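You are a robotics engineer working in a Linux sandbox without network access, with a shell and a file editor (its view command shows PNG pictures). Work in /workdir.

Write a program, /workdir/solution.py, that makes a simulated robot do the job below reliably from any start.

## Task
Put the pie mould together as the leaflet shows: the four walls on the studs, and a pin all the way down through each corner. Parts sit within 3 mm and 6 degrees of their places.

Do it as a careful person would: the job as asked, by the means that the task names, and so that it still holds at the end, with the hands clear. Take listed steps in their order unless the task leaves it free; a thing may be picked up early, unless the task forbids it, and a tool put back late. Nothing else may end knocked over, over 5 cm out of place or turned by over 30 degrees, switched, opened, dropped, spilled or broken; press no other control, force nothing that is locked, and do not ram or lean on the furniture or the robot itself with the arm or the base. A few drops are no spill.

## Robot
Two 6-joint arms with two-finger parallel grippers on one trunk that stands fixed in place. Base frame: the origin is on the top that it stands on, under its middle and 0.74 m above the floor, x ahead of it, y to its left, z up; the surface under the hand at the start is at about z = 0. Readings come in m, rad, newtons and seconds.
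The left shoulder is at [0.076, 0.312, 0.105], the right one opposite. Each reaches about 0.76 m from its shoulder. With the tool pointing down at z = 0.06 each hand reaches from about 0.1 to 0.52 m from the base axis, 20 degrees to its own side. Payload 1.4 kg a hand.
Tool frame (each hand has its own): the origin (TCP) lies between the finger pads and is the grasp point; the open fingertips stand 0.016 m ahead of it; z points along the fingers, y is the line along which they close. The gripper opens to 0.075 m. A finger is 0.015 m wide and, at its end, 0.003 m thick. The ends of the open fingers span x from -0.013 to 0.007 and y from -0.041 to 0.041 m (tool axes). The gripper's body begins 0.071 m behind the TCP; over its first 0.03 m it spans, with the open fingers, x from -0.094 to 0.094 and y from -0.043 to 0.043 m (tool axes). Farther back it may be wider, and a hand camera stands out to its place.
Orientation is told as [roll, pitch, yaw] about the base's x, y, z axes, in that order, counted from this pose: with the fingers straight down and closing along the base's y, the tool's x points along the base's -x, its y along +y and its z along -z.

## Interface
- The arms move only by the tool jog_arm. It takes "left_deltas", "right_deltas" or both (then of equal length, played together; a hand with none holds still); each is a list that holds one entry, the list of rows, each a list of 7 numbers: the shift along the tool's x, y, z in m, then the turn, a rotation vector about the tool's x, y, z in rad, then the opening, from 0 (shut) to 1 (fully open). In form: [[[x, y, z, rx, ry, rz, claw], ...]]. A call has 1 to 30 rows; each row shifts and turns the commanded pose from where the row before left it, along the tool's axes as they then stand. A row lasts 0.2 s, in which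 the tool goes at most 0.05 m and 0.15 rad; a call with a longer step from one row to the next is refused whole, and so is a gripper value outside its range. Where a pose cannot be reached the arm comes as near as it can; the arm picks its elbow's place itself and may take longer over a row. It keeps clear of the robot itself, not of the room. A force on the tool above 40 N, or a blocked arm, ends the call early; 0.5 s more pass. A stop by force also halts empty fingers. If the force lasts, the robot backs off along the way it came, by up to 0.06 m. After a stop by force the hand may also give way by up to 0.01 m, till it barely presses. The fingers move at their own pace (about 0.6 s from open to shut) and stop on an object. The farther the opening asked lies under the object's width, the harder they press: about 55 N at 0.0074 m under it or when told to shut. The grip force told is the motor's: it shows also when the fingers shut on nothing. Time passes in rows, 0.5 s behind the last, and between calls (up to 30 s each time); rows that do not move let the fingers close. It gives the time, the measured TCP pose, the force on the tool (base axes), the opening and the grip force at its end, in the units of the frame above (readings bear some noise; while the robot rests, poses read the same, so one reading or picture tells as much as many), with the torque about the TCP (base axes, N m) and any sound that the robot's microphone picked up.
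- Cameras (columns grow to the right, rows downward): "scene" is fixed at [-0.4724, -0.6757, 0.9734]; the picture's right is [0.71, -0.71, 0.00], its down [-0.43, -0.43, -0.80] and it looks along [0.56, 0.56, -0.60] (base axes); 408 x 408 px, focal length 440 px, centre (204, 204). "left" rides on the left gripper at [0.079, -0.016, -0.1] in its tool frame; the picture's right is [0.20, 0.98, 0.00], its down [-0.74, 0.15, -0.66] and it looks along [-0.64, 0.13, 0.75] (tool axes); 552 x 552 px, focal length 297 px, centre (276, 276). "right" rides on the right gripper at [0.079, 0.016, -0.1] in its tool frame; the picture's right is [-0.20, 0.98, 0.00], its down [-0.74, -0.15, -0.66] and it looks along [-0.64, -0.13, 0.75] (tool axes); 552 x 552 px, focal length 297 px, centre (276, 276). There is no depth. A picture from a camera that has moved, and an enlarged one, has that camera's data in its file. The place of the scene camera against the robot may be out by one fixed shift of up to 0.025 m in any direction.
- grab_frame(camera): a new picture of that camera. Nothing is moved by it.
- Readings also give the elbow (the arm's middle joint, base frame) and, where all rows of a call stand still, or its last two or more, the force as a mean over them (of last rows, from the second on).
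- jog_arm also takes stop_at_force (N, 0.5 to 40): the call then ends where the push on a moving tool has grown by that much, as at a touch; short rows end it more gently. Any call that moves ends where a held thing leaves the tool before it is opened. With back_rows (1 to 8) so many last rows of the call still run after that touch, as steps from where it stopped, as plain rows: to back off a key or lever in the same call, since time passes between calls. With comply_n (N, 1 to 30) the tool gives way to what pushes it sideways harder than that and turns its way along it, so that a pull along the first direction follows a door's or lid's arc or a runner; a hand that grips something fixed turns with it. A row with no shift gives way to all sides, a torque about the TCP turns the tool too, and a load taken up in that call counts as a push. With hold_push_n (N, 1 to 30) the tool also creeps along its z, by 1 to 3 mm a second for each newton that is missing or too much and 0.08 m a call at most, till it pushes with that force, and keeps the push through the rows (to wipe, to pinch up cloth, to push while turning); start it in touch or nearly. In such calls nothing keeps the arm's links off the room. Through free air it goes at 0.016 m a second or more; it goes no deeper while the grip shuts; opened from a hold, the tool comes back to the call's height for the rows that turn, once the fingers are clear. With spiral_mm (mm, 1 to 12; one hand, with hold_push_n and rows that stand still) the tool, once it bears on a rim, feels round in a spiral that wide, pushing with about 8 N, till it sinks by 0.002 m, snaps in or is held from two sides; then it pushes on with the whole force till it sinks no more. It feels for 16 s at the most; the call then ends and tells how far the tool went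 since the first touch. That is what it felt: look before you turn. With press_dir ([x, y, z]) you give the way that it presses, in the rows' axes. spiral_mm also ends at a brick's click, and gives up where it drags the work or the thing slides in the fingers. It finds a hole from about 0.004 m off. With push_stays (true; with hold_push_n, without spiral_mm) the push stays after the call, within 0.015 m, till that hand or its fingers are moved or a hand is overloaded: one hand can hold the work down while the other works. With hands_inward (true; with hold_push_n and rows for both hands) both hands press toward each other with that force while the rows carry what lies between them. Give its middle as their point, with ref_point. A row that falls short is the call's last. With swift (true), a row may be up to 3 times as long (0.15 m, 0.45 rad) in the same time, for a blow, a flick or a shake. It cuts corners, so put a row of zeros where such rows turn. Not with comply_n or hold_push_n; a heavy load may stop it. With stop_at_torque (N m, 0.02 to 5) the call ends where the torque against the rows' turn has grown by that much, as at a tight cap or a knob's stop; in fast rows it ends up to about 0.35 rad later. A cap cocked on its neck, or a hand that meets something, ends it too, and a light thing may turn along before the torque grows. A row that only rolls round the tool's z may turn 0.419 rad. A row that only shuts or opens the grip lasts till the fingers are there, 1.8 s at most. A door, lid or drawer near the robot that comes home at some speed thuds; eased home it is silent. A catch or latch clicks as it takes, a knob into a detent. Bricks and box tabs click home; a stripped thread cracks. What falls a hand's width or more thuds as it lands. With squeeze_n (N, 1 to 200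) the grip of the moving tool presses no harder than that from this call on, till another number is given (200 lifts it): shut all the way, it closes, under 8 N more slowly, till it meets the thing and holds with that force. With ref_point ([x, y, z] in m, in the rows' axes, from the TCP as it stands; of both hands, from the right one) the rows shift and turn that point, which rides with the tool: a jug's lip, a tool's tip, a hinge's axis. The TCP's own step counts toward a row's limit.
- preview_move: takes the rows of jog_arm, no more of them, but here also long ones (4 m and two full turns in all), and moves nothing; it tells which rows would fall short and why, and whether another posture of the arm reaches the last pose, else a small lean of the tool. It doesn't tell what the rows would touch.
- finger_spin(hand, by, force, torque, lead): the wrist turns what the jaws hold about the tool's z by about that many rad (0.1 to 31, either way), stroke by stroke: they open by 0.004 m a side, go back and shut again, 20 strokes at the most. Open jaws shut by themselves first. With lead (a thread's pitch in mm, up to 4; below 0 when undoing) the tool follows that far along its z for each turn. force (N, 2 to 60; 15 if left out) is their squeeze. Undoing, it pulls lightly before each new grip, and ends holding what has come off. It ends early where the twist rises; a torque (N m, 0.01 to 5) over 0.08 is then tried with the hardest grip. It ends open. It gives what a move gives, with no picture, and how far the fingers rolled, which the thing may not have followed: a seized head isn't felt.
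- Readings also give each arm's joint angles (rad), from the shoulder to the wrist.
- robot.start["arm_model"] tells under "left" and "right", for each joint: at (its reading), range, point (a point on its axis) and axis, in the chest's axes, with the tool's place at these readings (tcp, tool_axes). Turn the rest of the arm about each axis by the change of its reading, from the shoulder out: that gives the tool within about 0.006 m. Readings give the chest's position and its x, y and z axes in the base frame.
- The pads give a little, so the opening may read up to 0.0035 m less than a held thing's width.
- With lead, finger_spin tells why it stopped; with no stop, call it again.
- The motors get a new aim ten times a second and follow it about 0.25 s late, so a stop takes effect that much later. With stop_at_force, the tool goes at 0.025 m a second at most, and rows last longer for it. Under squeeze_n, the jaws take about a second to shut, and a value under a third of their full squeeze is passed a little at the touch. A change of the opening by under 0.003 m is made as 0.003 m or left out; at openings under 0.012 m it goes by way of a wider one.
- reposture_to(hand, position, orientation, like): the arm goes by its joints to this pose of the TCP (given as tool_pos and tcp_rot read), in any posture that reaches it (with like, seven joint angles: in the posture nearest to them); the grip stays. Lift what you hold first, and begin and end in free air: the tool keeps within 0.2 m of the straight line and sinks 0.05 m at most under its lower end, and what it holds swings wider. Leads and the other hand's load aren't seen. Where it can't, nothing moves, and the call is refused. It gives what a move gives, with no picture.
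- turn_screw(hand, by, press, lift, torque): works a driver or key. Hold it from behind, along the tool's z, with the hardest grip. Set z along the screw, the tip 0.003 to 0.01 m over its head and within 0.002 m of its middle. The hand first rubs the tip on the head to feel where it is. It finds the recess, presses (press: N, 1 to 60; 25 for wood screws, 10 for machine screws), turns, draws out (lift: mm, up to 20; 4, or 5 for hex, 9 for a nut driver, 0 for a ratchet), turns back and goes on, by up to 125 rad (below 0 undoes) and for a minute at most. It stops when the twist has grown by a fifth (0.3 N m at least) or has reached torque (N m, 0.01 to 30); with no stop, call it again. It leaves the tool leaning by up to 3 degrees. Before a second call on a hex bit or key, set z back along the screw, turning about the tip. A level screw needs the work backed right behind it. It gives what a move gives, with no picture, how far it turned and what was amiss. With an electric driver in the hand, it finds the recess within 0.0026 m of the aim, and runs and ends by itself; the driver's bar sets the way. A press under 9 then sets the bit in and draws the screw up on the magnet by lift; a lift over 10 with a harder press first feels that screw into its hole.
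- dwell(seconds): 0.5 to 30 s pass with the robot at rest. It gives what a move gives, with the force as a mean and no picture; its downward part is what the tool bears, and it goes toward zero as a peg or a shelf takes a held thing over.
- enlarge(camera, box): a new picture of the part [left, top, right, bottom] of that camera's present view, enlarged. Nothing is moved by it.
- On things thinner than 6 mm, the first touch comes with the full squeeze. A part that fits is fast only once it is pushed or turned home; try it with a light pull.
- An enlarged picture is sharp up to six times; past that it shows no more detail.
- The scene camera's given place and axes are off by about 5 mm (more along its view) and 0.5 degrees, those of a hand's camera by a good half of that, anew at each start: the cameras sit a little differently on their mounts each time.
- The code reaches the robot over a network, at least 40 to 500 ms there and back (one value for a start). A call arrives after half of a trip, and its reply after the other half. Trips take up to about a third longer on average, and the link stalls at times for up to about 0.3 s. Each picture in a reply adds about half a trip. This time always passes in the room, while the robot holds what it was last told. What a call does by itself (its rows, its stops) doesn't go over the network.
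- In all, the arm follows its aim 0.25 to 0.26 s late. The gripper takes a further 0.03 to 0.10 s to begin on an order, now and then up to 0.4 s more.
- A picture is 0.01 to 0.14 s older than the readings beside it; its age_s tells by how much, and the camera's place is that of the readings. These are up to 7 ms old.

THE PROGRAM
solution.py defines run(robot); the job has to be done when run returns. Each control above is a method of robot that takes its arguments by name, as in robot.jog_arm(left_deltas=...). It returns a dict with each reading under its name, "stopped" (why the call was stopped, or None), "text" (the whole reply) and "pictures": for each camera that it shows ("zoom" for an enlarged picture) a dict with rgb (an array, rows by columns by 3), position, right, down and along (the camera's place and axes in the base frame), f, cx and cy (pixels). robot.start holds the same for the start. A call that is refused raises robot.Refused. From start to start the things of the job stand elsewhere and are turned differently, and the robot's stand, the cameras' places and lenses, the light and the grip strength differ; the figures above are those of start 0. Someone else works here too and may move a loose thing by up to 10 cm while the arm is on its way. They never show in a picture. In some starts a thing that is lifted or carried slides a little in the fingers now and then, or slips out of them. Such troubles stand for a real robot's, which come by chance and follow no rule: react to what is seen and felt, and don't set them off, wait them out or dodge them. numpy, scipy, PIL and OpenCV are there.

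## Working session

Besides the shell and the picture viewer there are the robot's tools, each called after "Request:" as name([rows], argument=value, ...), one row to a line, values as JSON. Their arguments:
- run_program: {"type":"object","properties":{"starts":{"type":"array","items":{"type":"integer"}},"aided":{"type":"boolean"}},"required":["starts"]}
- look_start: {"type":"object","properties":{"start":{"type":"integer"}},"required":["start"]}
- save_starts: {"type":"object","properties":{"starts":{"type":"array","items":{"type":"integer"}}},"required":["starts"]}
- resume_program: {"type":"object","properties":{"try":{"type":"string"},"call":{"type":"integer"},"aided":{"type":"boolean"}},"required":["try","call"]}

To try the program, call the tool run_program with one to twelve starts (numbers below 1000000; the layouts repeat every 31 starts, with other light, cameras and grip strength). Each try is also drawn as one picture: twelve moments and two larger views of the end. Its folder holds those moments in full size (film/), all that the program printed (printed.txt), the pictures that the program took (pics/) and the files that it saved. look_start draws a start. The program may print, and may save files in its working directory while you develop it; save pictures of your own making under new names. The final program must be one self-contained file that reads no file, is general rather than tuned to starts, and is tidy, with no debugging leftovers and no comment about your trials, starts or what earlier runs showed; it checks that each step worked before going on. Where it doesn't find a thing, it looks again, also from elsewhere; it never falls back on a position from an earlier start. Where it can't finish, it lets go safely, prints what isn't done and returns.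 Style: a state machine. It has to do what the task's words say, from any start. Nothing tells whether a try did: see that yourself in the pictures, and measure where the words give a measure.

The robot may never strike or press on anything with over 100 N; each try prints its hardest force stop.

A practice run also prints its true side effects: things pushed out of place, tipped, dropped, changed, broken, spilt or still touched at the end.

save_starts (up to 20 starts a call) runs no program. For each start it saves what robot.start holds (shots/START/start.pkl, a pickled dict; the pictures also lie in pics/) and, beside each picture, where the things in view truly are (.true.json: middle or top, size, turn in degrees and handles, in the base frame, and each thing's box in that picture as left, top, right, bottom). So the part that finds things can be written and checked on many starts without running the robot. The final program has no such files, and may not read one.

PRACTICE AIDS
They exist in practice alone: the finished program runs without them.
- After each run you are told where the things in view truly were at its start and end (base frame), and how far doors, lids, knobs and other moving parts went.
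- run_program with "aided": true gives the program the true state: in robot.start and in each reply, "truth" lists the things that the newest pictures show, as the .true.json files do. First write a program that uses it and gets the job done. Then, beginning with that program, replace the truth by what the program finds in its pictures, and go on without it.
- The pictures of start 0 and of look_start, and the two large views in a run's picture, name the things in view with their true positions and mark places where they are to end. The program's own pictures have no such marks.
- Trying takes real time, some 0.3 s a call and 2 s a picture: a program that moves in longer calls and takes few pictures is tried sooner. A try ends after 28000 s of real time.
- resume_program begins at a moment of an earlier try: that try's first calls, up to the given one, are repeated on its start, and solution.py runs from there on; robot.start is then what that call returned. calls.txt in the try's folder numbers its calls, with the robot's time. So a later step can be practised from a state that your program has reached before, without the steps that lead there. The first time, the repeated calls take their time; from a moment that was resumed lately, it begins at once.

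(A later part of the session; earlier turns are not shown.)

```bash
cd /workdir; cat src/f_scene.py
```

```text
# ------------------------------------------------------------------ finding and following things

NEEDED = {LONG_WALL: 2, SHORT_WALL: 2, PIN: 4}
NAMES = {FLOOR: 'mould floor', LONG_WALL: 'long wall', SHORT_WALL: 'short wall', PIN: 'pin',
         LEAFLET: 'leaflet', **{shape: 'parts board' for shape in BOARDS.values()}}
TILTS = {LONG_WALL: (0, 90, -100), SHORT_WALL: (0, 90, -95), PIN: (93,)}
TABLE_AREA = np.array([(0.08, -0.62), (0.68, 0.72)])
FLAT = spread((12, 12, 0.3), (0.05, 0.05, 5))


def resting(shape, tilt):
    """The pose of a shape that is tilted so far and rests with its middle over the origin."""
    T = turn(X, tilt * DEG) @ shift(*-shape.extent.mean(0))
    return shift(z=-(apply(T, shape.points)[:, Z] - abs(shape.radius)).min()) @ T


def middle(body):
    return apply(body.pose, body.shape.corners).mean(0)


def evidence(fit):
    return (fit.quality - 0.33) * np.sqrt(fit.count)


class Scene:
    """The bodies whose places are known, and the looking that keeps them known."""

    def __init__(self, robot):
        self.belief, self.rng, self.bodies = Belief(), np.random.default_rng(0), []
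        self.rig = Rig(robot, self.belief)

    @property
    def floor(self):
        return self.every(FLOOR)[0]

    def every(self, *shapes):
        return [body for body in self.bodies if body.shape in shapes]

    def besides(self, *bodies):
        return [body for body in self.bodies if body not in bodies]

    def add(self, shape, T, cov, parent=None):
        self.bodies.append(Body(self.belief, parent, T, cov, shape))

    def forget(self, body):
        self.bodies = [other for other in self.besides(body) if other.parent is not body]

    def missing(self):
        wanted = {shape: NEEDED.get(shape, 1) for shape in NAMES}
        return [shape for shape, count in wanted.items() if len(self.every(shape)) < count]

    def free_slots(self, shape):
        return [slot for slot in range(NEEDED[shape]) if all(part.slot != slot for part in self.every(shape))]

    def slot_of(self, part, lenience=1.0):
        """The slot in which the part sits, if any."""
        keys = KEY_POINTS[part.shape]
        misses = apply(inv(self.floor.pose) @ part.pose, keys) - apply(SLOTS[part.shape], keys)
        misses[..., Z] *= np.where(misses[..., Z] < 0, 0.4, 1)
        slots = np.flatnonzero((norm(misses / (2.8 * MM, 2.8 * MM, 2 * MM)) < lenience).all(1))
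        return int(slots[0]) if len(slots) else None

    def neighbours(self, shape, place):
        """The fitted walls that a part meets at its place."""
        walls = [wall for wall in self.every(LONG_WALL, SHORT_WALL) if wall.slot is not None and wall.shape is not shape]
        return [wall for wall in walls if shape is not PIN or (inv(wall.local) @ place)[Y, 3] > -0.01]

    def lead_in(self, shape, place, height):
        """How far beside its place a pin must aim at this height to meet the knuckles as they stand."""
        if shape is not PIN:
            return 0, 0
        offsets = []
        for wall in self.neighbours(shape, place):
            if wall.shape is SHORT_WALL or height < 0.04:
                along, up = (CORNER[Y], WALL_TOP) if wall.shape is SHORT_WALL else (CORNER[X], 30)
                mouths = apply(wall.local, np.array([(x, KNUCKLE_OUT, up) for x in (-along, along)]) * MM)
                offsets.append(min(mouths[:, :2] - place[:2, 3], key=norm))
        return np.mean(offsets, 0)

    def mask_robot(self, lens, arm):
        lens.pose = arm.camera.pose
        lens.uncover()
        for each in self.rig.arms:
            links = arm_balls(each.side, each.q + each.error, body_balls(each.side))
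            lens.cover([apply(each.pose, piece) for piece in hand_pieces(each.opening)],
                       carry(each.stand.pose, links[:LINK_BALLS] if each is arm else links))

    def foresee(self, arm, q, bodies):
        """What a picture from this posture would tell about each of the bodies."""
        present, arm.q = arm.q, q
        lens = self.rig.lens(arm)
        self.mask_robot(lens, arm)
        outlines = [Outline(lens, body.shape, body.pose, self.besides(body)) for body in bodies]
        arm.q = present
        return [(outline.pull.T * outline.trust(0.5)) @ outline.pull for outline in outlines]

    def capture(self, arm, points=None):
        """A picture, enlarged around the points where they fill little of it."""
        box = None
        if points is not None:
            lens, seen = self.rig.lens(arm), apply(inv(arm.camera.pose), points)
            pixels = lens.pixels(seen)
            side = max(np.ptp(pixels, axis=0).max() + 0.09 * lens.f / seen[:, Z].mean(), lens.size / 4)
            if side < 0.75 * lens.size:
                corner = np.clip((pixels.min(0) + pixels.max(0) - side) / 2, 0, lens.size - side).astype(int)
                box = [*corner.tolist(), *(corner + int(side)).tolist()]
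        view = View(self.rig.picture(arm, box), arm, self.rig.state())
        self.mask_robot(view, arm)
        return view

    def observe(self, view, body, slack=None):
        """Fit a body in a view and learn from it. With slack, it may have moved by so much."""
        camera, screens = view.arm.camera, self.besides(body)
        view.pose = camera.pose
        cov = 2 * self.belief.doubt(camera, body) + spread(0.4, 0.3)
        fit = fit_shape([view], body.shape, body.pose, cov, screens, self.rng)
        if slack is not None and fit.count > 12:
            other = fit_shape([view], body.shape, body.pose, cov + slack, screens, self.rng)
            if other.quality > max(fit.quality + 0.07, 0.45) and other.count > 0.6 * fit.count:
                self.belief.loosen(body, slack)
                fit = other
        if fit.seen:
            self.belief.fuse(camera, body, fit)
        return fit

    def review(self, views, bodies):
        """Go through earlier views again, to learn where their cameras were."""
        present = self.rig.state()
        for view in views:
            self.rig.restore(view.state)
            view.pose = view.arm.camera.pose
            for body in bodies:
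                if len(Outline(view, body.shape, body.pose).weight) > 70:
                    self.observe(view, body)
            self.mask_robot(view, view.arm)
        self.rig.restore(present)

    def discover(self, views, area=TABLE_AREA):
        """Add the missing things that the views show, the large ones first."""
        if FLOOR in self.missing():
            self._find_floor(views)
        if FLOOR in self.missing():
            return
        self.review(views, self.every(FLOOR))
        boards = [shape for shape in BOARDS.values() if shape in self.missing()]
        if boards:
            chart = self._chart(views, TABLE_AREA)
            guesses = [(shape, T) for shape in boards for _, T in chart.search(shape, np.eye(4), 0, 3)]
            self._admit(views, guesses, spread((8, 8, 0.3), (0.05, 0.05, 2)), FLAT)
        self.review(views, self.every(FLOOR, *BOARDS.values()))
        if LEAFLET in self.missing():
            guesses = self._chart(views, TABLE_AREA).search(LEAFLET, LEAFLET_REST, 0.5, 2)
            self._admit(views, [(LEAFLET, T) for _, T in guesses], spread((8, 25, 4), 2), spread(4, 1))
        for shapes in ((LONG_WALL, SHORT_WALL), (PIN,)):
            shapes = [shape for shape in shapes if shape in self.missing()]
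            if PIN in shapes:
                self._admit(views, [(PIN, T) for T in self._post_places()], spread(2, (2, 2, 8)), spread(2, 3))
            shapes = [shape for shape in shapes if shape in self.missing()]
            if shapes:
                chart = self._chart(views, area)
                guesses = [(shape, T) for shape in shapes for T in self._guesses(chart, shape)]
                self._admit(views, guesses, spread(4, 3.5), spread(2.5, 2))

    def _find_floor(self, views):
        """The arms' errors aren't known yet, so each view is searched on its own."""
        found = []
        for view in views:
            _, T = Chart([view], *TABLE_AREA).search(FLOOR, np.eye(4), 0.4, 1)[0]
            found.append(fit_shape([view], FLOOR, T, spread(12, 4), (), self.rng))
            if sum(evidence(fit) > 4 for fit in found) > 1:
                break
        fit = max(found, key=evidence)
        if evidence(fit) > 3:
            self.add(FLOOR, shift(*fit.pose[:2, 3]) @ turn(Z, heading(fit.pose)), spread((25, 25, 0.3), (0.05, 0.05, 5)))

    def _chart(self, views, area):
        """A chart without the edges that known bodies account for."""
        for view in views:
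            for body in self.bodies:
                if body.shape is LEAFLET:
                    view.cover([apply(body.pose, LEAFLET.corners)])
                else:
                    view.cover_edges(Outline(view, body.shape, body.pose, self.besides(body)))
        return Chart(views, *area)

    def _guesses(self, chart, shape):
        found = [guess for tilt, height in product(TILTS[shape], (0, BOARD_TOP * MM))
                 for guess in chart.search(shape, shift(z=height) @ resting(shape, tilt), 0, 4)]
        return [T for _, T in sorted(found, key=lambda guess: -guess[0])[:16]]

    def _post_places(self):
        return [board.pose @ shift(x * MM, y * hand * MM, (BOARD_TOP - PIN_TIP) * MM) @ turn(Z, np.pi / 2)
                for hand, shape in BOARDS.items() for board in self.every(shape) for x, y in POSTS]

    def _admit(self, views, guesses, doubt, cov):
        """Fit each guess to all views, and add the clearest that have room among the known bodies."""
        fits = [(shape, fit_shape(views, shape, T, doubt, self.bodies, self.rng)) for shape, T in guesses]
        for shape, fit in fits:
            if shape not in NEEDED:
                apart = [fit_shape([view], shape, fit.pose, spread(5, 1), self.bodies, self.rng) for view in views]
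                fit.quality = np.average([f.quality for f in apart], weights=[f.count + 1e-9 for f in apart])
        for shape, fit in sorted(fits, key=lambda pair: -evidence(pair[1])):
            if shape in self.missing() and evidence(fit) > 1.5 and self._has_room(shape, fit.pose):
                self.add(shape, fit.pose, cov)

    def _has_room(self, shape, T):
        points = shape.points[shape.points[:, Z] > -0.025]
        for body in self.bodies:
            own = apply(inv(body.pose) @ T, points)
            low, high = body.shape.extent
            if body.shape in NEEDED or shape not in NEEDED:
                inside = ((own > low - 2 * MM) & (own < high + 2 * MM)).all(1)
            else:
                inside = body.shape.distance(own) < -3.5 * MM
            if inside.mean() > 0.06:
                return False
        return shape not in NEEDED or apply(T, points)[:, Z].min() > -8 * MM
```

```bash
cd /workdir; cat src/g_plan.py
```

```text
# ------------------------------------------------------------------ ways to hold the parts

@dataclass(eq=False)
class Grip:
    """The tool's pose in a part's frame. Only an upright grip can put the part in its place."""
    pose: np.ndarray
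    opening: float
    cost: float
    upright: bool = False
    grounded: bool = False  # the fingertips go down until they touch what the part lies on


def tool_on(point, fingers, closing, lean):
    """A tool pose in a part's frame (mm), leaning by so many degrees in the plane of its pads."""
    axes = np.transpose([np.cross(closing, fingers), closing, fingers])
    return pose(Rotation.from_matrix(axes), np.multiply(point, MM)) @ turn(Y, lean * DEG)


def wall_grips(shape, places):
    grips, tip = [], shift(z=-16 * MM)
    for x, way in product(places, (-1, 1)):
        for lean, depth in product((15, 0, -15, -30, -45), (26, 19)):
            T = tool_on((x, 0.6, WALL_TOP - depth * np.cos(lean * DEG)), (0, 0, -1), (0, way, 0), lean)
            cost = abs(x) / 60 + abs(lean) / 45 + (26 - depth) / 20
            grips += [Grip(T @ tip, opening, cost + (0.034 - opening) * 50, True) for opening in (0.034, 0.018)]
        for lean in (0, -20):
            T = tool_on((x, 4.5, 1.5), (0, -1, 0), (0, 0, way), lean)
            grips.append(Grip(T @ tip, 0.024, abs(x) / 60 + abs(lean) / 30))
        for side, roll, depth, lean in product((-1, 1), (0, 5, 10), (0, 3, 6), (0, -20)):
            T = tool_on((x, 0.8 + side * depth, WALL_TOP), (0, side, 0), (0, 0, way), lean)
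            rim = shift(x * MM, 0, WALL_TOP * MM)
            T = rim @ turn(X, side * roll * DEG) @ shift(z=-WALL_TOP * MM / 2) @ inv(rim) @ T
            cost = 0.6 + abs(x) / 60 + abs(lean) / 30 + (6 - depth) / 6 + abs(roll - 5 * (side + 1)) / 20
            grips.append(Grip(T @ tip, FULL_OPENING, cost, grounded=True))
    return [grip for grip in grips if all(knuckle_room(shape, grip, opening) > 3.5 * MM
                                          for opening in (grip.opening, 0.062 if grip.grounded else 0.003))]


def knuckle_room(shape, grip, opening):
    balls = carry(grip.pose, finger_balls(opening))
    return (shape.distance(balls[:, :3], [2, 3, 5, 6]) - balls[:, 3]).min()


def pin_grips():
    grips = []
    for way, lean in product((-1, 1), (15, 0, -15, -30, -45)):
        T = tool_on((0, 0, 0), (0, 0, -1), (0, way, 0), lean) @ shift(2.5 * MM, 0, -8.5 * MM)
        grips.append(Grip(T, 0.026, abs(lean) / 45, True))
    for way, side, lean, depth in product((-1, 1), (-1, 1), (0, -20), (-1, 1)):
        T = tool_on((0, side * depth, -27), (0, side, 0), (way, 0, 0), lean) @ shift(z=-16 * MM)
        grips.append(Grip(T, 0.03, abs(lean) / 30 + (1 - depth) / 4, grounded=True))
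    return grips


GRIPS = {LONG_WALL: wall_grips(LONG_WALL, (-40, -20, 0, 20, 40)),
         SHORT_WALL: wall_grips(SHORT_WALL, (-14, -7, 0, 7, 14)), PIN: pin_grips()}


# ------------------------------------------------------------------ planning

REST = np.array([0.8, -0.5, 1.85, 1.45, 0, 0])
POLE_RADIUS, LINK_MARGIN, ROUTE_MARGIN = 0.055, 0.012, 0.025
STAND_OFF, LIFT, HOVER = 0.05, 0.055, {LONG_WALL: 0.05, SHORT_WALL: 0.08, PIN: 0.085}
RELEASE, DETOUR = 0.02, 8.0


def mirrored(arm, q):
    return q * (arm.side, 1, 1, 1, arm.side, arm.side)


def ball_gaps(balls, others):
    """For each of the balls, the distance to the nearest of the others."""
    low, high = (others[:, :3] - others[:, 3:]).min(0), (others[:, :3] + others[:, 3:]).max(0)
    gaps = norm(balls[..., :3] - np.clip(balls[..., :3], low, high)) - balls[..., 3]
    near = gaps < 0.05
    gaps[near] = (cdist(balls[near][:, :3], others[:, :3]) - others[:, 3]).min(1) - balls[near][:, 3]
    return gaps


def body_gaps(balls, bodies):
    """For each of the balls, the distance to the table or the nearest of the bodies."""
    gaps = balls[..., Z] - balls[..., 3]
    for body in bodies:
        own = apply(inv(body.pose), balls[..., :3].reshape(-1, 3)).reshape(balls[..., :3].shape)
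        distance = norm(own - np.clip(own, *body.shape.extent))
        near = distance - balls[..., 3] < 0.04
        distance[near] = body.shape.distance(own[near])
        gaps = np.minimum(gaps, distance - balls[..., 3])
    return gaps


def strain(postures):
    """Cost of going through postures (first axis) near the joints' limits."""
    room = joint_room(postures).min(0)
    return np.where(room > 0.025, 1.5 * np.exp(-np.maximum(room, 0) / 0.1), np.inf)


def squeeze(gap, least):
    """Cost of passing so near to something."""
    return np.where(gap > least, 2 * np.exp(-np.maximum(gap - least, 0) / 0.004), np.inf)


@dataclass
class Step:
    cost: float
    part: Body
    slot: int
    arm: Arm
    grip: Grip


class Planner:
    def __init__(self, scene):
        self.scene, self.rig, self.rng = scene, scene.rig, scene.rng

    def gaps(self, arm, postures, hand, bodies, others=None):
        """For each posture, how far arm and hand are from the bodies, the robot and other balls."""
        balls = arm.balls(postures, hand)
        balls[:, :LINK_BALLS, 3] += LINK_MARGIN
        upper, balls = balls[:, :len(UPPER_ARM)], balls[:, len(UPPER_ARM):]
        gaps = np.minimum(body_gaps(balls, bodies), norm(balls[..., :2]) - balls[..., 3] - POLE_RADIUS)
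        if others is not None:
            gaps = np.minimum(gaps, ball_gaps(balls, others))
        hand = balls[:, LINK_BALLS - len(UPPER_ARM)::2, None]
        own = norm(hand[..., :3] - upper[:, None, :, :3]) - hand[..., 3] - UPPER_ARM[:, 3]
        return np.minimum(gaps.min(1), own.min((1, 2), initial=1))

    def volume(self, arm, postures=None):
        """Balls that fill an arm, as it stands or in any of the postures."""
        balls = arm.balls(arm.q[None] if postures is None else postures, arm.hand())
        balls[:, :LINK_BALLS, 3] += LINK_MARGIN
        return balls.reshape(-1, 4)

    def route(self, arm, goal):
        """Postures that lead to the goal through free air."""
        start, hand, others = self.rig.aimed(arm), arm.hand(), self.volume(self.rig.other(arm))
        bodies = self.scene.besides(arm.load)
        ends = np.array([start, goal])
        tools, end_gaps = forward(arm.side, ends), self.gaps(arm, ends, hand, bodies, others)
        nodes = [inverse(arm.side, shift(z=up) @ tools) for up in (0.04, 0.09)]
        nodes += [inverse(arm.side, tools @ shift(z=-0.06)), ends - (0, 0.3, 0, 0, 0, 0), ends * (1, 0, 0, 0, 1, 1) + REST * (0, 1, 1, 1, 0, 0)]
        nodes += [[mirrored(arm, REST)], np.linspace(start, goal, 40) + self.rng.normal((0, -0.3, 0, 0, 0, 0), 0.35, (40, 6))]
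        nodes = np.vstack(nodes)
        nodes = nodes[joint_room(nodes) > 0.01]
        nodes = np.vstack([ends, nodes[self.gaps(arm, nodes, hand, bodies, others) > ROUTE_MARGIN]])
        lengths = cdist(*[nodes * (3, 3, 2.5, 1.5, 1.5, 0.8)] * 2)

        @lru_cache(None)
        def is_free(i, j):
            postures = np.linspace(nodes[i], nodes[j], int(lengths[i, j] / 0.08) + 3)
            away = norm(forward(arm.side, postures)[:, None, :3, 3] - tools[:, :3, 3])
            margin = np.minimum(ROUTE_MARGIN, (0.8 * end_gaps - 0.001 + 0.2 * away).min(1))
            return (self.gaps(arm, postures, hand, bodies, others) > margin).all()

        paths = [(0, *stops, 1) for count in range(3) for stops in permutations(range(2, len(nodes)), count)]
        for path in sorted(paths, key=lambda path: lengths[path[:-1], path[1:]].sum()):
            if all(is_free(i, j) for i, j in zip(path, path[1:])):
                return nodes[list(path[1:])]
        raise Setback(f'the {arm.name} arm has no free way')

    def _passage(self, arm, tools, openings, least, bodies):
        """Cost of each of several ways, each given by tool poses along the first axis."""
        postures = arm.solve(tools)
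        costs = strain(postures)
        for opening in set(openings[costs < np.inf]):
            these = np.flatnonzero((costs < np.inf) & (openings == opening))
            gaps = self.gaps(arm, postures[:, these].reshape(-1, 6), hand_balls(arm.side, opening), bodies)
            gaps = gaps.reshape(len(tools), -1).min(0)
            costs[these] += squeeze(gaps, least[these]) * np.where(least[these] > 0, 1, 0.2)
        return costs

    def pick_costs(self, arm, part, at=None):
        grips = GRIPS[part.shape]
        tools = (part.pose if at is None else at) @ np.array([grip.pose for grip in grips])
        ways = np.array([tools, tools @ shift(z=-STAND_OFF / 2), tools @ shift(z=-STAND_OFF), shift(z=LIFT) @ tools])
        least = np.array([-1.5 * MM if grip.grounded else 1.5 * MM for grip in grips])
        costs = self._passage(arm, ways, np.array([grip.opening for grip in grips]), least, self.scene.besides(part))
        # The hand's camera stands to one side of the fingers, and should see a wall's flange.
        blind = [grip.upright and part.shape is not PIN and grip.pose[Y, Y] * arm.side > 0 for grip in grips]
        return costs + [grip.cost for grip in grips] + 0.2 * np.array(blind) + np.where(tools[:, Z, Z] < -0.5, 0, np.inf)

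    def put_costs(self, arm, part, holds, places):
        """Costs of putting a part at places, with the tool at holds in its frame (broadcast)."""
        tools = places @ holds
        size, tools = tools.shape[:-2], tools.reshape(-1, 4, 4)
        ways = np.array([tools, tools @ shift(z=-STAND_OFF), shift(z=HOVER[part.shape]) @ tools])
        each = np.ones(len(tools))
        return self._passage(arm, ways, RELEASE * each, 2 * MM * each, self.scene.besides(part)).reshape(size)

    def slot_costs(self, arm, part, slot, holds):
        """The least cost for each of the holds, and the part's pose in the floor's frame for it."""
        spins = np.arange(0, 360, 30) if part.shape is PIN else np.zeros(1)
        places = SLOTS[part.shape][slot] @ turn(Z, spins * DEG)
        costs = self.put_costs(arm, part, holds[:, None], self.scene.floor.pose @ places) + 4 * (spins % 180 > 0)
        return costs.min(1), places[costs.argmin(1)]

    def grip_costs(self, arm, part, slot):
        """For each of the part's grips, the cost of putting it into the slot."""
        grips = GRIPS[part.shape]
        upright = np.array([grip.upright for grip in grips])
        costs = np.full(len(grips), np.inf)
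        costs[upright] = self.slot_costs(arm, part, slot, np.array([grip.pose for grip in grips])[upright])[0]
        return costs

    def steps(self, parts, slots):
        """The best step for each part and slot; one with a detour where there is no direct one."""
        grips, steps = GRIPS[parts[0].shape], {}
        detours = np.array([DETOUR if grip.upright else DETOUR + 3 for grip in grips])
        for arm in self.rig.arms:
            puts = {slot: self.grip_costs(arm, parts[0], slot) for slot in slots}
            for part in parts:
                picks = self.pick_costs(arm, part)
                for slot in slots:
                    costs = picks + np.minimum(puts[slot], detours)
                    step = Step(costs.min(), part, slot, arm, grips[costs.argmin()])
                    steps[part, slot] = min(steps.get((part, slot), step), step, key=lambda step: step.cost)
        return steps

    def next_step(self, parts, slots):
        steps = self.steps(parts, slots)
        table = [[min(steps[part, slot].cost, 99) for slot in slots] for part in parts]
        step = min((steps[parts[i], slots[j]] for i, j in zip(*linear_sum_assignment(table))),
                   key=lambda step: step.cost)
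        if step.cost == np.inf:
            raise Setback(f'no hand can get at the {NAMES[step.part.shape]}')
        return step

    def meeting(self, giver, part, hold, opening, slots):
        """A posture in which the giver can pass the part on, and the other hand's grip for it."""
        taker, bodies = self.rig.other(giver), self.scene.besides(part)
        puts = np.min([self.grip_costs(taker, part, slot) for slot in slots], 0)
        giving = hand_balls(giver.side, opening)
        leaving = np.vstack([carry(hold @ shift(z=-back), hand_balls(giver.side, width))
                             for back, width in ((0, opening), (0, opening + 0.012), (0.02, opening + 0.012))])
        postures = self.rng.uniform(JOINT_LOW, JOINT_HIGH, (60000, 6))
        places = giver.pose_at(postures) @ inv(hold)
        near = (abs(places[:, :3, 3] - (0.34, 0, 0.2)) < (0.14, 0.22, 0.1)).all(1)
        postures, places = postures[near], places[near]
        effort = strain(np.array([postures, giver.solve(places @ hold @ shift(z=-STAND_OFF))])) + 5 * places[:, Z, 3]
        options = []
        for grip, put in zip(GRIPS[part.shape], puts):
            if grip.upright:
                backs = shift(z=-np.array([0, 0.4, 1]) * STAND_OFF)
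                taking = np.vstack([carry(grip.pose @ backs, hand_balls(taker.side, width)) for width in (grip.opening, 0.003)])
                cost = grip.cost + min(put, DETOUR) + squeeze(ball_gaps(taking, leaving).min(), 4 * MM)
                if cost < np.inf:
                    costs = cost + effort + strain(taker.solve(places @ grip.pose @ backs[:, None]))
                    options += [(costs[i], i, grip) for i in np.argsort(costs)[:12] if costs[i] < np.inf]
        hand = np.vstack([giving, carry(inv(hold), part.shape.balls)])
        for cost, i, grip in sorted(options, key=lambda option: option[0])[:150]:
            theirs = taker.solve(places[i] @ grip.pose @ shift(z=-np.array([0, 1]) * STAND_OFF))
            own = giver.solve(places[i] @ hold @ shift(z=-np.array([0, 1]) * STAND_OFF))
            taking = hand_balls(taker.side, grip.opening)
            if (self.gaps(giver, own, hand, bodies, taker.balls(theirs[0], taking)[:LINK_BALLS]).min() > 0.03 and
                    self.gaps(taker, theirs, taking, bodies, giver.balls(own[0], giving)[:LINK_BALLS]).min() > 0.03):
                return cost, postures[i], grip
        return np.inf, None, None

    def spare_place(self, arm, part, slots):
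        """Where to stand a held wall so that a new grip can take it to a slot."""
        count, hold = 3000, inv(part.local)
        places = shift(*self.rng.uniform((0.17, -0.42), (0.5, 0.42), (count, 2)).T) @ turn(Z, self.rng.uniform(0, 2 * np.pi, count))
        for board in self.scene.every(*BOARDS.values()):
            on = (abs(apply(inv(board.pose) @ places, part.shape.corners)[..., :2]) < 0.12).all((1, 2))
            places[on, Z, 3] = board.pose[Z, 3] + BOARD_TOP * MM
        places = places[strain(arm.solve(places @ hold)[None]) < 0.5]
        around = np.vstack([part.shape.corners + (x, y, 0) for x, y in 0.012 * np.array(QUADRANTS)] +
                           [part.shape.points[::12] + (0, y, 0) for y in (-0.014, 0, 0.014)])
        around = np.c_[around + (0, 0, 4 * MM), np.zeros(len(around))]
        places = places[body_gaps(carry(places, around), self.scene.besides(part)).min(1) > 2 * MM][:60]
        costs = self.put_costs(arm, part, hold, places)
        puts = {each: np.min([self.grip_costs(each, part, slot) for slot in slots], 0) for each in self.rig.arms}
        for i in np.flatnonzero(costs < 1.5):
            costs[i] += min(2 * DETOUR, *((self.pick_costs(each, part, places[i]) + puts[each]).min() for each in puts)) - 3 * DETOUR
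        if not (costs < np.inf).any():
            raise Setback('there is no room to stand the wall')
        return places[costs.argmin()]

    def viewpoint(self, arm, bodies, points, keep_off=None, shun=None):
        """A posture from which the arm's camera best tells where the bodies are around the points."""
        count, other = 5000, self.rig.other(arm)
        around, down, roll, up, far = self.rng.uniform((0, 105, 0, 10, 0.17), (360, 170, 360, 28, 0.38), (count, 5)).T
        cameras = (shift(*points.mean(0)) @ turn(Z, around * DEG) @ turn(Y, down * DEG) @ shift(z=-far)
                   @ turn(Z, roll * DEG) @ turn(X, -up * DEG))
        postures = arm.solve(cameras @ inv(arm.camera.local))
        usable = joint_room(postures) > 0.04
        if shun is not None:
            usable &= norm(cameras[:, :3, 3] - shun) > 0.14
        postures = postures[usable]
        travel = norm((postures - arm.q) * (1, 1, 1, 0.7, 0.7, 0.4))
        order = np.argsort(travel + self.rng.uniform(0, 2, len(travel)))[:250]
        gaps = self.gaps(arm, postures[order], arm.hand(), self.scene.besides(arm.load), self.volume(other, keep_off))
        order = order[gaps > 0.035][:45]
        if len(order) == 0:
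            return None
        known = [np.linalg.inv(spread(4, 4)) + 0.3 * told * (other.load is not None)
                 for told in self.scene.foresee(other, other.q, bodies)]
        levers = [np.concatenate([np.tile(np.eye(3), (len(points), 1, 1)),
                                  np.cross(apply(inv(body.pose), points)[:, None], np.eye(3))], 2) for body in bodies]

        def doubt(i):
            told = self.scene.foresee(arm, postures[i], bodies)
            variances = [np.einsum('nij,jk,nik', J, np.linalg.inv(a + b), J) for J, a, b in zip(levers, known, told)]
            return np.sqrt(variances).sum() * (1 + 0.08 * travel[i])

        return postures[min(order, key=doubt)]
```

```bash
cd /workdir; cat src/h_job.py; cat dev/dbg.py
```

```text
# ------------------------------------------------------------------ the job, as a state machine

SURVEY = np.array([(-0.8, -0.25, 1.75, 1.45, 0.0, 0.0), (-0.03, -0.22, 1.63, 1.4, 0.76, -1.82),
                   (0.79, -0.56, 2.08, 1.47, 0.76, -1.83), (0.95, -0.2, 1.76, 1.49, 0.61, -1.37),
                   (0.01, -0.29, 1.7, 1.48, -0.69, 1.58), (-0.31, -0.06, 1.67, 1.46, -0.69, 1.86),
                   (-0.92, -0.36, 1.52, 1.47, -0.32, 1.81)])
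NUDGED, SLID = spread(8, 6), spread(3, 4)
# Heights over its place at which a part is lined up by eye on its way down.
PAUSES = {LONG_WALL: (0.018,), SHORT_WALL: (0.04, 0.016), PIN: (0.06,)}
PRESS, MOST_SETBACKS = 0.003, 4


class Job:
    def __init__(self, robot):
        self.scene = Scene(robot)
        self.rig, self.belief, self.planner = self.scene.rig, self.scene.belief, Planner(self.scene)
        self.step, self.surveys = None, 0

    def run(self):
        state, setbacks = self.survey, 0
        while state:
            try:
                state = state()
            except (Setback, self.rig.robot.Refused) as trouble:
                print(f'Setback in {state.__name__}: {trouble}.')
                setbacks += 1
                state = self.recover if setbacks < MOST_SETBACKS else None

    # States: each returns the next one.

    def survey(self):
        """Look over the whole table with both hands' cameras."""
        arms, views = self.rig.arms, []
        if self.scene.bodies:
            for arm in arms:
                self.park(arm)
        else:
            self.rig.play({arm: [arm.q - (0, 0.3, 0, 0, 0, 0)] for arm in arms})
        for arm in arms:
            self.rig.set_opening(arm, 0)
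        for q in SURVEY:
            q = q - self.scene.rng.uniform(0, min(self.surveys, 1), 6) * (0.2, 0.1, 0.1, 0.1, 0.2, 0.15) * np.sign(q) ** (0, 0, 0, 0, 0, 1)
            self.rig.play({arm: [mirrored(arm, q)] for arm in arms})
            views += [self.scene.capture(arm) for arm in arms]
        self.surveys += 1
        self.rig.play({arm: [mirrored(arm, REST)] for arm in arms})
        self.scene.discover(views)
        if self.scene.missing():
            raise Setback('not found: ' + ', '.join(NAMES[shape] for shape in self.scene.missing()))
        return self.choose

    def choose(self):
        """Take the leaflet's steps in their order."""
        if self.scene.missing():
            return self.survey
        for shape in NEEDED:
            parts = [part for part in self.scene.every(shape) if part.slot is None]
            if parts:
                self.step = self.planner.next_step(parts, self.scene.free_slots(shape))
                return self.fetch
        return self.finish

    def fetch(self):
        arm, part, slot = self.step.arm, self.step.part, self.step.slot
        self.rig.set_opening(arm, 0)
        self.confirm(arm, part, NUDGED)
        self.step = self.planner.next_step([part], [slot])
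        if self.step.arm is not arm:
            self.park(arm)
            arm = self.step.arm
        self.grasp(arm, part, self.step.grip)
        self.take(arm, part, self.step.grip)
        self.rig.glide(arm, shift(z=LIFT) @ arm.pose)
        self.check_hold(arm)
        return self.carry

    def carry(self):
        """Decide what the hand can do with the part as it holds it."""
        arm, part = self.step.arm, self.step.part
        if not self.step.grip.upright:
            return self.hand_over
        options = []
        for slot in self.scene.free_slots(part.shape):
            costs, places = self.planner.slot_costs(arm, part, slot, inv(part.local)[None])
            options.append((costs[0] + 5 * (slot != self.step.slot), slot, places[0]))
        cost, slot, self.place = min(options, key=lambda option: option[0])
        if cost == np.inf or (slot != self.step.slot and part.shape is not PIN and cost > DETOUR):
            return self.set_aside
        self.step.slot = slot
        return self.fit

    def hand_over(self):
        giver, part = self.step.arm, self.step.part
        taker = self.rig.other(giver)
        _, posture, grip = self.planner.meeting(giver, part, inv(part.local), giver.opening, [self.step.slot])
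        if grip is None:
            raise Setback('the hands cannot meet')
        self.park(taker)
        self.travel(giver, posture)
        self.rig.set_opening(taker, 0)
        self.confirm(taker, part, SLID)
        self.grasp(taker, part, grip)
        giver.load = None
        self.take(taker, part, grip)
        self.rig.grip(giver, giver.opening + 0.016)
        self.rig.glide(giver, giver.pose @ shift(z=-STAND_OFF))
        self.step.arm, self.step.grip = taker, grip
        self.park(giver)
        self.check_hold(taker)
        return self.carry

    def set_aside(self):
        """Stand the wall on a free spot, to take it anew."""
        arm, part = self.step.arm, self.step.part
        place = self.planner.spare_place(arm, part, [self.step.slot])
        self.travel(arm, arm.solve(shift(z=HOVER[part.shape]) @ place @ inv(part.local)))
        self.check_hold(arm)
        self.confirm(self.rig.other(arm), part, SLID)
        self.rig.settle(arm, shift(z=0.01) @ place @ inv(part.local), apply(part.local, KEY_POINTS[part.shape]), 1.5 * MM)
        self.rig.glide(arm, shift(z=-PRESS) @ place @ inv(part.local), 0.004)
        self.release(arm, None, place)
        return self.choose

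    def fit(self):
        """Line the part up over its place, watched by both cameras, and lower it."""
        arm, part, floor = self.step.arm, self.step.part, self.scene.floor
        helper, keys = self.rig.other(arm), KEY_POINTS[part.shape]
        guides = [floor] + self.scene.neighbours(part.shape, self.place)

        def tool(height):
            return floor.pose @ shift(*self.scene.lead_in(part.shape, self.place, height), height) @ self.place @ inv(part.local)

        def look_both():
            fits = [self.look(each, guides + [part], apply(part.pose, keys)) for each in (helper, arm)]
            for body in (floor, part):
                if not any(fit[body].seen for fit in fits) and sum(fit[body].count for fit in fits) > 40:
                    raise Setback(f'the {NAMES[body.shape]} is not where it should be')

        self.travel(arm, arm.solve(tool(HOVER[part.shape])))
        self.look(arm, guides + [part])
        self.rig.glide(arm, tool(PAUSES[part.shape][0] + 0.004))
        self.rig.set_opening(helper, 0)
        self.watch(helper, guides + [part], apply(part.pose, keys), arm.solve(np.array([tool(0), tool(0.04), tool(0) @ shift(z=-STAND_OFF)])))
        for height in PAUSES[part.shape]:
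            for _ in range(4):
                self.rig.settle(arm, tool(height), apply(part.local, keys), 0.6 * MM)
                look_both()
                if norm(self.rig.miss(arm, tool(height), apply(part.local, keys))[:, :2]).max() < 0.8 * MM:
                    break
        self.rig.glide(arm, tool(-PRESS), 0.004)
        look_both()
        if self.scene.slot_of(part, 1.5) is None:
            raise Setback(f'the {NAMES[part.shape]} does not go down')
        self.release(arm, floor, self.place)
        return self.check

    def check(self):
        part = self.step.part
        helper = self.rig.other(self.step.arm)
        fits = self.look(helper, [self.scene.floor, part], apply(part.pose, part.shape.corners))
        if not fits[part].seen or self.scene.slot_of(part) is None:
            self.confirm(helper, part, SLID, [self.scene.floor])
        part.slot = self.scene.slot_of(part)
        if part.slot is None:
            raise Setback(f'the {NAMES[part.shape]} does not sit in its place')
        return self.choose

    def recover(self):
        """Get clear of everything and find out what the hands hold."""
        for arm in self.rig.arms:
            if self.planner.gaps(arm, arm.q[None], arm.hand(), self.scene.besides(arm.load))[0] < 0.012:
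                way = shift(z=0.06) @ arm.pose if arm.load else arm.pose @ shift(z=-0.04)
                if joint_room(arm.solve(way)) > 0:
                    self.rig.glide(arm, way)
        for arm in self.rig.arms:
            if arm.load:
                self.check_hold(arm)
                return self.carry
        return self.choose

    def finish(self):
        for arm in self.rig.arms:
            self.park(arm)
        print('The pie mould is put together.')

    # Moves and looks that the states share.

    def travel(self, arm, goal):
        if joint_room(goal) < 0:
            raise Setback(f'the {arm.name} arm cannot reach that far')
        other = self.rig.other(arm)
        if other.load is None and self.planner.gaps(arm, goal[None], arm.hand(), [], self.planner.volume(other))[0] < 0.03:
            self.park(other)
        try:
            path = self.planner.route(arm, goal)
        except Setback:
            if other.load or norm(goal - mirrored(arm, REST)) < 0.01:
                raise
            self.park(other)
            path = self.planner.route(arm, goal)
        self.rig.play({arm: np.repeat(path, 2, 0)}, 0.6 if arm.load else 1.0)

    def park(self, arm):
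        if norm(self.rig.aimed(arm) - mirrored(arm, REST)) > 0.05:
            self.travel(arm, mirrored(arm, REST))

    def look(self, arm, bodies, points=None, slack=SLID):
        """Take a picture, enlarged around the points, and fit the bodies in it."""
        view = self.scene.capture(arm, points)
        return {body: self.scene.observe(view, body, slack if body.slot is None else None) for body in bodies}

    def watch(self, arm, bodies, points, keep_off=None, shun=None):
        posture = self.planner.viewpoint(arm, bodies, points, keep_off, shun)
        if posture is not None:
            self.travel(arm, posture)

    def confirm(self, arm, part, slack, guides=()):
        """Look at a part, from another side if need be; it counts as lost if it isn't there."""
        shun, bodies = None, [*guides, part]
        if self.rig.other(arm).load is None:
            self.park(self.rig.other(arm))
        for _ in range(2):
            self.watch(arm, bodies, apply(part.pose, part.shape.corners), shun=shun)
            if self.look(arm, bodies, apply(part.pose, part.shape.corners), slack)[part].seen:
                return
            shun = arm.camera.pose[:3, 3]
        for each in self.rig.arms:
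            if each.load is part:
                each.load = None
                self.rig.grip(each, RELEASE)
        self.scene.forget(part)
        raise Setback(f'the {NAMES[part.shape]} is not where it was')

    def check_hold(self, arm):
        if not self.look(arm, [arm.load])[arm.load].seen:
            self.confirm(self.rig.other(arm), arm.load, NUDGED)

    def grasp(self, arm, part, grip):
        points = np.array([(0, 0, 0.016), (0.02, 0, 0), (-0.02, 0, 0)])
        self.rig.set_opening(arm, grip.opening)
        planned = part.pose @ grip.pose
        self.travel(arm, arm.solve(planned @ shift(z=-STAND_OFF)))
        fit = self.look(arm, [part], slack=NUDGED if part.parent is None else SLID)[part]
        if fit.count > 25 and not fit.seen or norm(self.rig.miss(arm, part.pose @ grip.pose @ shift(z=-STAND_OFF), points)).max() > 0.015:
            raise Setback(f'the {NAMES[part.shape]} has moved')
        T = part.pose @ grip.pose
        self.rig.settle(arm, T @ shift(z=-0.032), points, 1.5 * MM)
        if grip.grounded:
            self.rig.glide(arm, T @ shift(z=PRESS), 0.006)
        else:
            self.rig.glide(arm, T, 0.006)
            self.rig.settle(arm, T, points, 1.2 * MM)
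        self.rig.grip(arm, 0)

    def take(self, arm, part, grip):
        doubt = spread((2.5, 1.5, 4), (7, 4, 3)) if grip.grounded else spread((2.5, 1, 2.5), (3, 3, 2))
        self.belief.put(part, arm, inv(grip.pose), adjoint(grip.pose) @ doubt @ adjoint(grip.pose).T)
        arm.load = part

    def release(self, arm, parent, T):
        part, arm.load = arm.load, None
        self.belief.put(part, parent, T, spread(1.2, 2))
        self.rig.grip(arm, RELEASE)
        self.rig.glide(arm, arm.pose @ shift(z=-STAND_OFF))


def run(robot):
    Job(robot).run()


# ---- development logging
import pickle, time, traceback
LOG=open('log.txt','w');DUMP=[];CLOCK=[0.];TR={}
def log(*a):print('%6.1f'%CLOCK[0],*a,file=LOG,flush=True)
def tw(T):return ' '.join('%.1f'%v for v in to_twist(T)/[MM,MM,MM,DEG,DEG,DEG])
def nm(b):return NAMES[b.shape].replace('mould ','').replace(' wall','')+str(b.block[0]//6-8)
def key(sh):return [k for k in NAMES].index(sh)
def wrap(cls,name,after=None,before=None):
    f=getattr(cls,name)
    def g(*a,**k):
        x=before(*a,**k) if before else None
        r=f(*a,**k)
        if after:after(r,x,*a,**k)
        return r
    g.__name__=name;setattr(cls,name,g)
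def _cap(v,x,sc,arm,points=None):
    v.n=len(DUMP);DUMP.append(dict(png=cv2.imencode('.png',v.rgb)[1],f=v.f,c=v.centre+.5,free=cv2.imencode('.png',v.free)[1],arm=arm.name,state=v.state,t=CLOCK[0],truth=TR.get('t'),obs=[]))
wrap(Scene,'capture',_cap)
def _ob0(sc,v,b,slack=None):return b.pose,v.arm.camera.pose,sc.belief.doubt(v.arm.camera,b),[(key(o.shape),o.pose) for o in sc.besides(b)]
QUIET=[False]
def _ob(f,x,sc,v,b,slack=None):
    DUMP[v.n]['obs'].append(dict(shape=key(b.shape),prior=x[0],cam=x[1],cov=x[2],screens=x[3],pose=f.pose,q=f.quality,n=f.count,slack=slack,held=isinstance(b.parent,Arm)))
    if not QUIET[0]:log('   v%d %s x%.1f %s q%.2f n%d%s d[%s]'%(v.n,v.arm.name[0],v.f/297,nm(b),f.quality,f.count,'' if f.seen else ' UNSEEN',tw(inv(x[0])@f.pose)),('hold[%s]'%tw(b.local@JOB.step.grip.pose)) if isinstance(b.parent,Arm) else '')
wrap(Scene,'observe',_ob,_ob0)
def _d1(r,x,sc,*a,**k):
    QUIET[0]=False
    for b in sc.bodies:log('   found',nm(b),middle(b).round(3),'yaw %.0f tilt %.0f'%(heading(b.pose)/DEG,np.arctan2(b.pose[2,1],b.pose[2,2])/DEG),b.slot)
wrap(Scene,'discover',_d1,lambda *a,**k:QUIET.__setitem__(0,True))
def _ti(r,x,rig,reply):
    CLOCK[0]=reply['time_s'];rig.last=reply
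    if reply['stopped']:log('   STOP',reply['stopped'])
wrap(Rig,'_take_in',_ti)
def _gl(r,x,rig,arm,T,*a,**k):log('   glide',arm.name[0],'miss',((arm.pose-T)[:3,3]*1000).round(1),'%.1fdeg'%(size_of(inv(T)@arm.pose)[1]/DEG),'F',np.round(rig.last[arm.name+'_contact_force']))
wrap(Rig,'glide',_gl)
wrap(Rig,'grip',lambda r,x,rig,arm,o,**k:log('   grip',arm.name[0],o,'->',rig.last[arm.name+'_grip_width'],rig.last[arm.name+'_gripper_force']))
wrap(Planner,'route',lambda r,x,p,arm,goal:log('   route',arm.name[0],len(r),goal.round(2)))
def _so(r,x,sc,part,*a):
    T=inv(sc.floor.pose)@part.pose;S=min(SLOTS[part.shape],key=lambda S:norm((S-T)[:3,3]));log('   slot',nm(part),r,tw(inv(S)@T))
wrap(Scene,'slot_of',_so)
def _st(name):
    def b(j):
        s=j.step;log(name.upper(),*([nm(s.part),s.arm.name,'slot',s.slot,'cost %.1f'%s.cost,'grip[%s]'%tw(s.grip.pose),s.grip.opening] if s and name in('fetch','fit','hand_over','set_aside') else []))
    return b
for _n in('survey','fetch','hand_over','set_aside','fit','check','recover','finish'):wrap(Job,_n,None,_st(_n))
_print=print
def print(*a,**k):
    if 'file' not in k:log('PRINT',*a)
    _print(*a,**k)
class Proxy:
    def __init__(s,r):s.r=r;s.start=r.start;s.Refused=r.Refused;s.n=0
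    def __getattr__(s,name):
        def call(**k):
            r=getattr(s.r,name)(**k);s.n+=1;TR['t']=r.get('truth')
            if 'sound' in r.get('text','').lower() or 'hear' in r.get('text','').lower():log('   SOUND',[l for l in r['text'].splitlines() if 'sound' in l.lower() or 'hear' in l.lower()])
            return r
        return call
def run(robot):
    global JOB
    JOB=Job(Proxy(robot))
    try:JOB.run()
    except Exception:log(traceback.format_exc());_print(traceback.format_exc()[-600:])
    finally:
        log('cpu',time.process_time());pickle.dump(DUMP,open('dump.pkl','wb'))
```

```bash
cd /workdir; cat dev/lib.py dev/ov.py dev/mock.py dev/m1.py; ls runs; ls start0/pics; cat runs/010_start8/printed.txt
```

```text
import sys,pickle,glob,time,json
sys.path.insert(0,'/workdir');from tools_mont import mont
for _f in sorted(glob.glob('/workdir/src/[a-y]_*.py')): exec(compile(open(_f).read(),_f,'exec'))
cv2.setNumThreads(1);np.set_printoptions(precision=4,suppress=True,linewidth=200)
def picpose(p): return pose(Rotation.from_matrix(np.c_[p['right'],p['down'],p['along']]),p['position'])
def readpose(r,h): return pose(Rotation.from_euler('xyz',r[h+'_tcp_rot']),r[h+'_tool_pos'])@TOOL_DOWN
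def draw(v,items,scale=1,mask=True):
    im=v.rgb[...,::-1].copy()
    if mask: im[(v.free>0)&(cv2.erode(v.free,np.ones((3,3),np.uint8))==0)]=(255,0,255)
    im=cv2.resize(im,None,fx=scale,fy=scale,interpolation=cv2.INTER_CUBIC)
    for it in items:
        sh,T,col=it[:3];o=Outline(v,sh,T,it[3] if len(it)>3 else ())
        for a,b in zip((o.pixels+.5)*scale-.5,o.normals):
            t=np.array([b[1],-b[0]])*1.2;cv2.line(im,tuple(((a-t)*16).astype(int).tolist()),tuple(((a+t)*16).astype(int).tolist()),col,1,cv2.LINE_AA,4)
    return im
class Replay:
    class Refused(Exception):pass
    def __init__(s,path): s.log=pickle.load(open(path,'rb'));s.start=s.log[0][2];s.i=1
    def __getattr__(s,name):
        def call(**kw):
            n,k,r=s.log[s.i];assert n==name,(n,name,s.i);s.i+=1;return r
        return call
def truths(log):
    out=[]
    for n,k,r in log:
        for t in r.get('truth') or []:
            if 'mould' in t['name'] and not any(u['name']==t['name'] and norm(np.array(u['centre'])-t['centre'])<.02 for u in out):out.append(t)
    return out
def true_pose(t):
    n=t['name'];c=np.array(t['centre']);y=t['yaw']*DEG
    if 'floor' in n:return shift(c[0],c[1],c[2]-.0085)@turn(Z,y)
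    if 'board' in n:return shift(*c[:2])@turn(Z,y+np.pi/2)
    if 'pin' in n:return shift(*c)@turn(Z,y)@shift(z=.0275)
    if 'leaflet' in n:return shift(*c[:2])@turn(Z,y+np.pi/2)@shift(x=-.0965)
    return shift(*c)@turn(Z,y+np.pi)@turn(X,t.get('tilt',0)*DEG)@shift(0,-.008,-.031)
class Fake:
    def __init__(s,shape,pose):s.shape,s.pose=shape,pose
def fakeviews(s,K={}):
    if not K:K.update(pickle.load(open('/workdir/tmp/t6.pkl','rb')))
    log=pickle.load(open(f'/workdir/runs/009_start{s}/rec.pkl','rb'));pics=[list(r['pictures'].values())[0] for n,k,r in log if n=='grab_frame'];V=[]
    for p,(T,rgb,free) in zip(pics,K[s]):
        a=Fake(None,None);a.q=0;a.camera=Fake(None,T);v=View(p,a);v.free=free;V.append(v)
    return V,truths(log)
SH=list(NAMES)
def getview(d,cam=None):
    a=Fake(None,None);a.camera=Fake(None,np.eye(4) if cam is None else cam)
    v=View(dict(rgb=cv2.imdecode(d['png'],1),f=d['f'],cx=d['c'][0],cy=d['c'][1]),a,d['state']);v.free=cv2.imdecode(d['free'],0);return v
def scr(o):return [Fake(SH[k],T) for k,T in o['screens']]
def loadrun(r):return pickle.load(open(f'/workdir/runs/{r}/dump.pkl','rb'))
def overlay(d,scale=1,which='pose',lines=True):
    v=getview(d);im=draw(v,[],scale)
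    for o in d['obs'] if lines else []:
        v.pose=o['cam'];L=Outline(v,SH[o['shape']],o[which],scr(o));col=[(255,255,0),(0,255,0),(0,255,255),(0,0,255),(0,255,0),(0,255,0),(0,255,0)][o['shape']]
        for a in (L.pixels+.5)*scale-.5:cv2.circle(im,tuple((a*16).astype(int).tolist()),10,col,-1,cv2.LINE_AA,4)
    return im
exec(open('/workdir/dev/lib.py').read())
# ov.py cols run:view[r|p] ...
ims=[];lab=[];D={}
for a in sys.argv[2:]:
    r,vs=a.split(':');D=loadrun(r.replace('.','_start'))
    for x in vs.split(','):ims.append(overlay(D[int(x.rstrip('rp'))],1,'prior' if 'p' in x else 'pose','r' not in x));lab.append(r+':'+x)
mont(ims,int(sys.argv[1]),'/workdir/tmp/a.png',lab)
exec(open('/workdir/dev/lib.py').read())
def layout(s):
    out=[]
    for f in glob.glob(f'/workdir/shots/{s}/pics/*.true.json'):
        j=json.load(open(f));j=j if isinstance(j,list) else j.get('things',j)
        for t in j:
            if 'mould' in t['name'] and not any(u['name']==t['name'] and norm(np.array(u['centre'])-t['centre'])<.02 for u in out):out.append(t)
    return out
def mock(s):
    r=Fake(0,0);r.start=pickle.load(open(f'/workdir/shots/{s}/start.pkl','rb'));sc=Scene(r);c=spread(1,1)
    for a in sc.rig.arms:a.stand.local=np.eye(4);a.q=mirrored(a,REST);sc.rig.aim[a]=forward(a.side,a.q)
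    for t in layout(s):
        n=t['name'];T=true_pose(t)
        if 'floor' in n:sc.add(FLOOR,T,c)
        elif 'leaflet' in n:sc.add(LEAFLET,T@LEAFLET_REST,c)
        elif 'board' in n:sc.add(BOARDS[1 if 'pale' in n else -1],T,c)
        elif 'wall' in n:
            sh=LONG_WALL if 'long' in n else SHORT_WALL;ft=t['foot_top_z']
            Ts=[true_pose(dict(t,tilt=k*t['tilt'])) for k in(1,-1)]
            if t['tilt']>60:T=Ts[1] if t['tilt'] in(95,100) else Ts[0]
            sc.add(sh,T,c)
    for T in sc._post_places():sc.add(PIN,T,c)
    return sc
exec(open('/workdir/dev/mock.py').read())
import os;os.chdir('/workdir/tmp');exec(open('/workdir/dev/dbg.py').read())
class Bot:
    class Refused(Exception):pass
    def __init__(s,n):
        s.start=pickle.load(open(f'/workdir/shots/{n}/start.pkl','rb'));s.T={h:read_tool(s.start,h) for h in SIDES};s.w={h:.075 for h in SIDES};s.t=0
    def jog_arm(s,**k):
        for h in SIDES:
            for r in k.get(h+'_deltas',[[]])[0]:
                assert norm(np.array(r[:3]))<.05 and norm(np.array(r[3:6]))<.15;s.T[h]=s.T[h]@from_twist(np.array(r[:6]));s.w[h]=r[6]*.075
        s.t+=.2*max(len(k.get(h+'_deltas',[[]])[0]) for h in SIDES)+.8;o=dict(stopped=None,time_s=s.t)
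        for a in JOB.rig.arms:
            h=a.name;o.update({h+'_tool_pos':s.T[h][:3,3],h+'_tcp_rot':Rotation.from_matrix((s.T[h]@inv(TOOL_DOWN))[:3,:3]).as_euler('xyz'),h+'_grip_width':max(s.w[h],.062*bool(a.load and JOB.step.grip.grounded)),h+'_contact_force':[0,0,0],h+'_gripper_force':0})
        return o
def picture(rig,arm,box=None):return rig.robot.start['pictures'][arm.name]
Rig.picture=picture
def observe(sc,v,b,slack=None):
    n=len(Outline(v,b.shape,b.pose,sc.besides(b)).weight);log('   see',v.arm.name[0],nm(b),n);return Fit(b.pose,0,0,1,100)
Scene.observe=observe
for n in map(int,sys.argv[1:]):
    def discover(sc,views):
        if not sc.bodies:
            for b in mock(n).bodies:sc.add(b.shape,b.pose,spread(1,1))
    Scene.discover=discover;Scene.missing=lambda sc:[] if sc.bodies else [FLOOR];log('=====',n);t0=time.time();B=Bot(n);run(B);_print(n,'sim',round(B.t),'cpu',round(time.time()-t0),'pics',len(DUMP));DUMP.clear()
003_start9
004_start9
005_start2
005_start28
006_start0
006_start1
006_start10
006_start19
006_start2
006_start25
006_start28
006_start3
006_start4
006_start5
006_start6
006_start9
007_start1
007_start3
008_start0
008_start3
009_start0
009_start1
009_start10
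009_start11
009_start2
009_start3
009_start4
009_start5
009_start6
009_start7
009_start8
009_start9
010_start1
010_start16
010_start7
010_start8
000_left.json
000_left.png
000_right.json
000_right.png
000_scene.json
000_scene.png
Setback in fit: the pin does not go down.
Setback in set_aside: there is no room to stand the wall.
Setback in check: the pin is not where it was.
Setback in fit: the pin does not go down.
```

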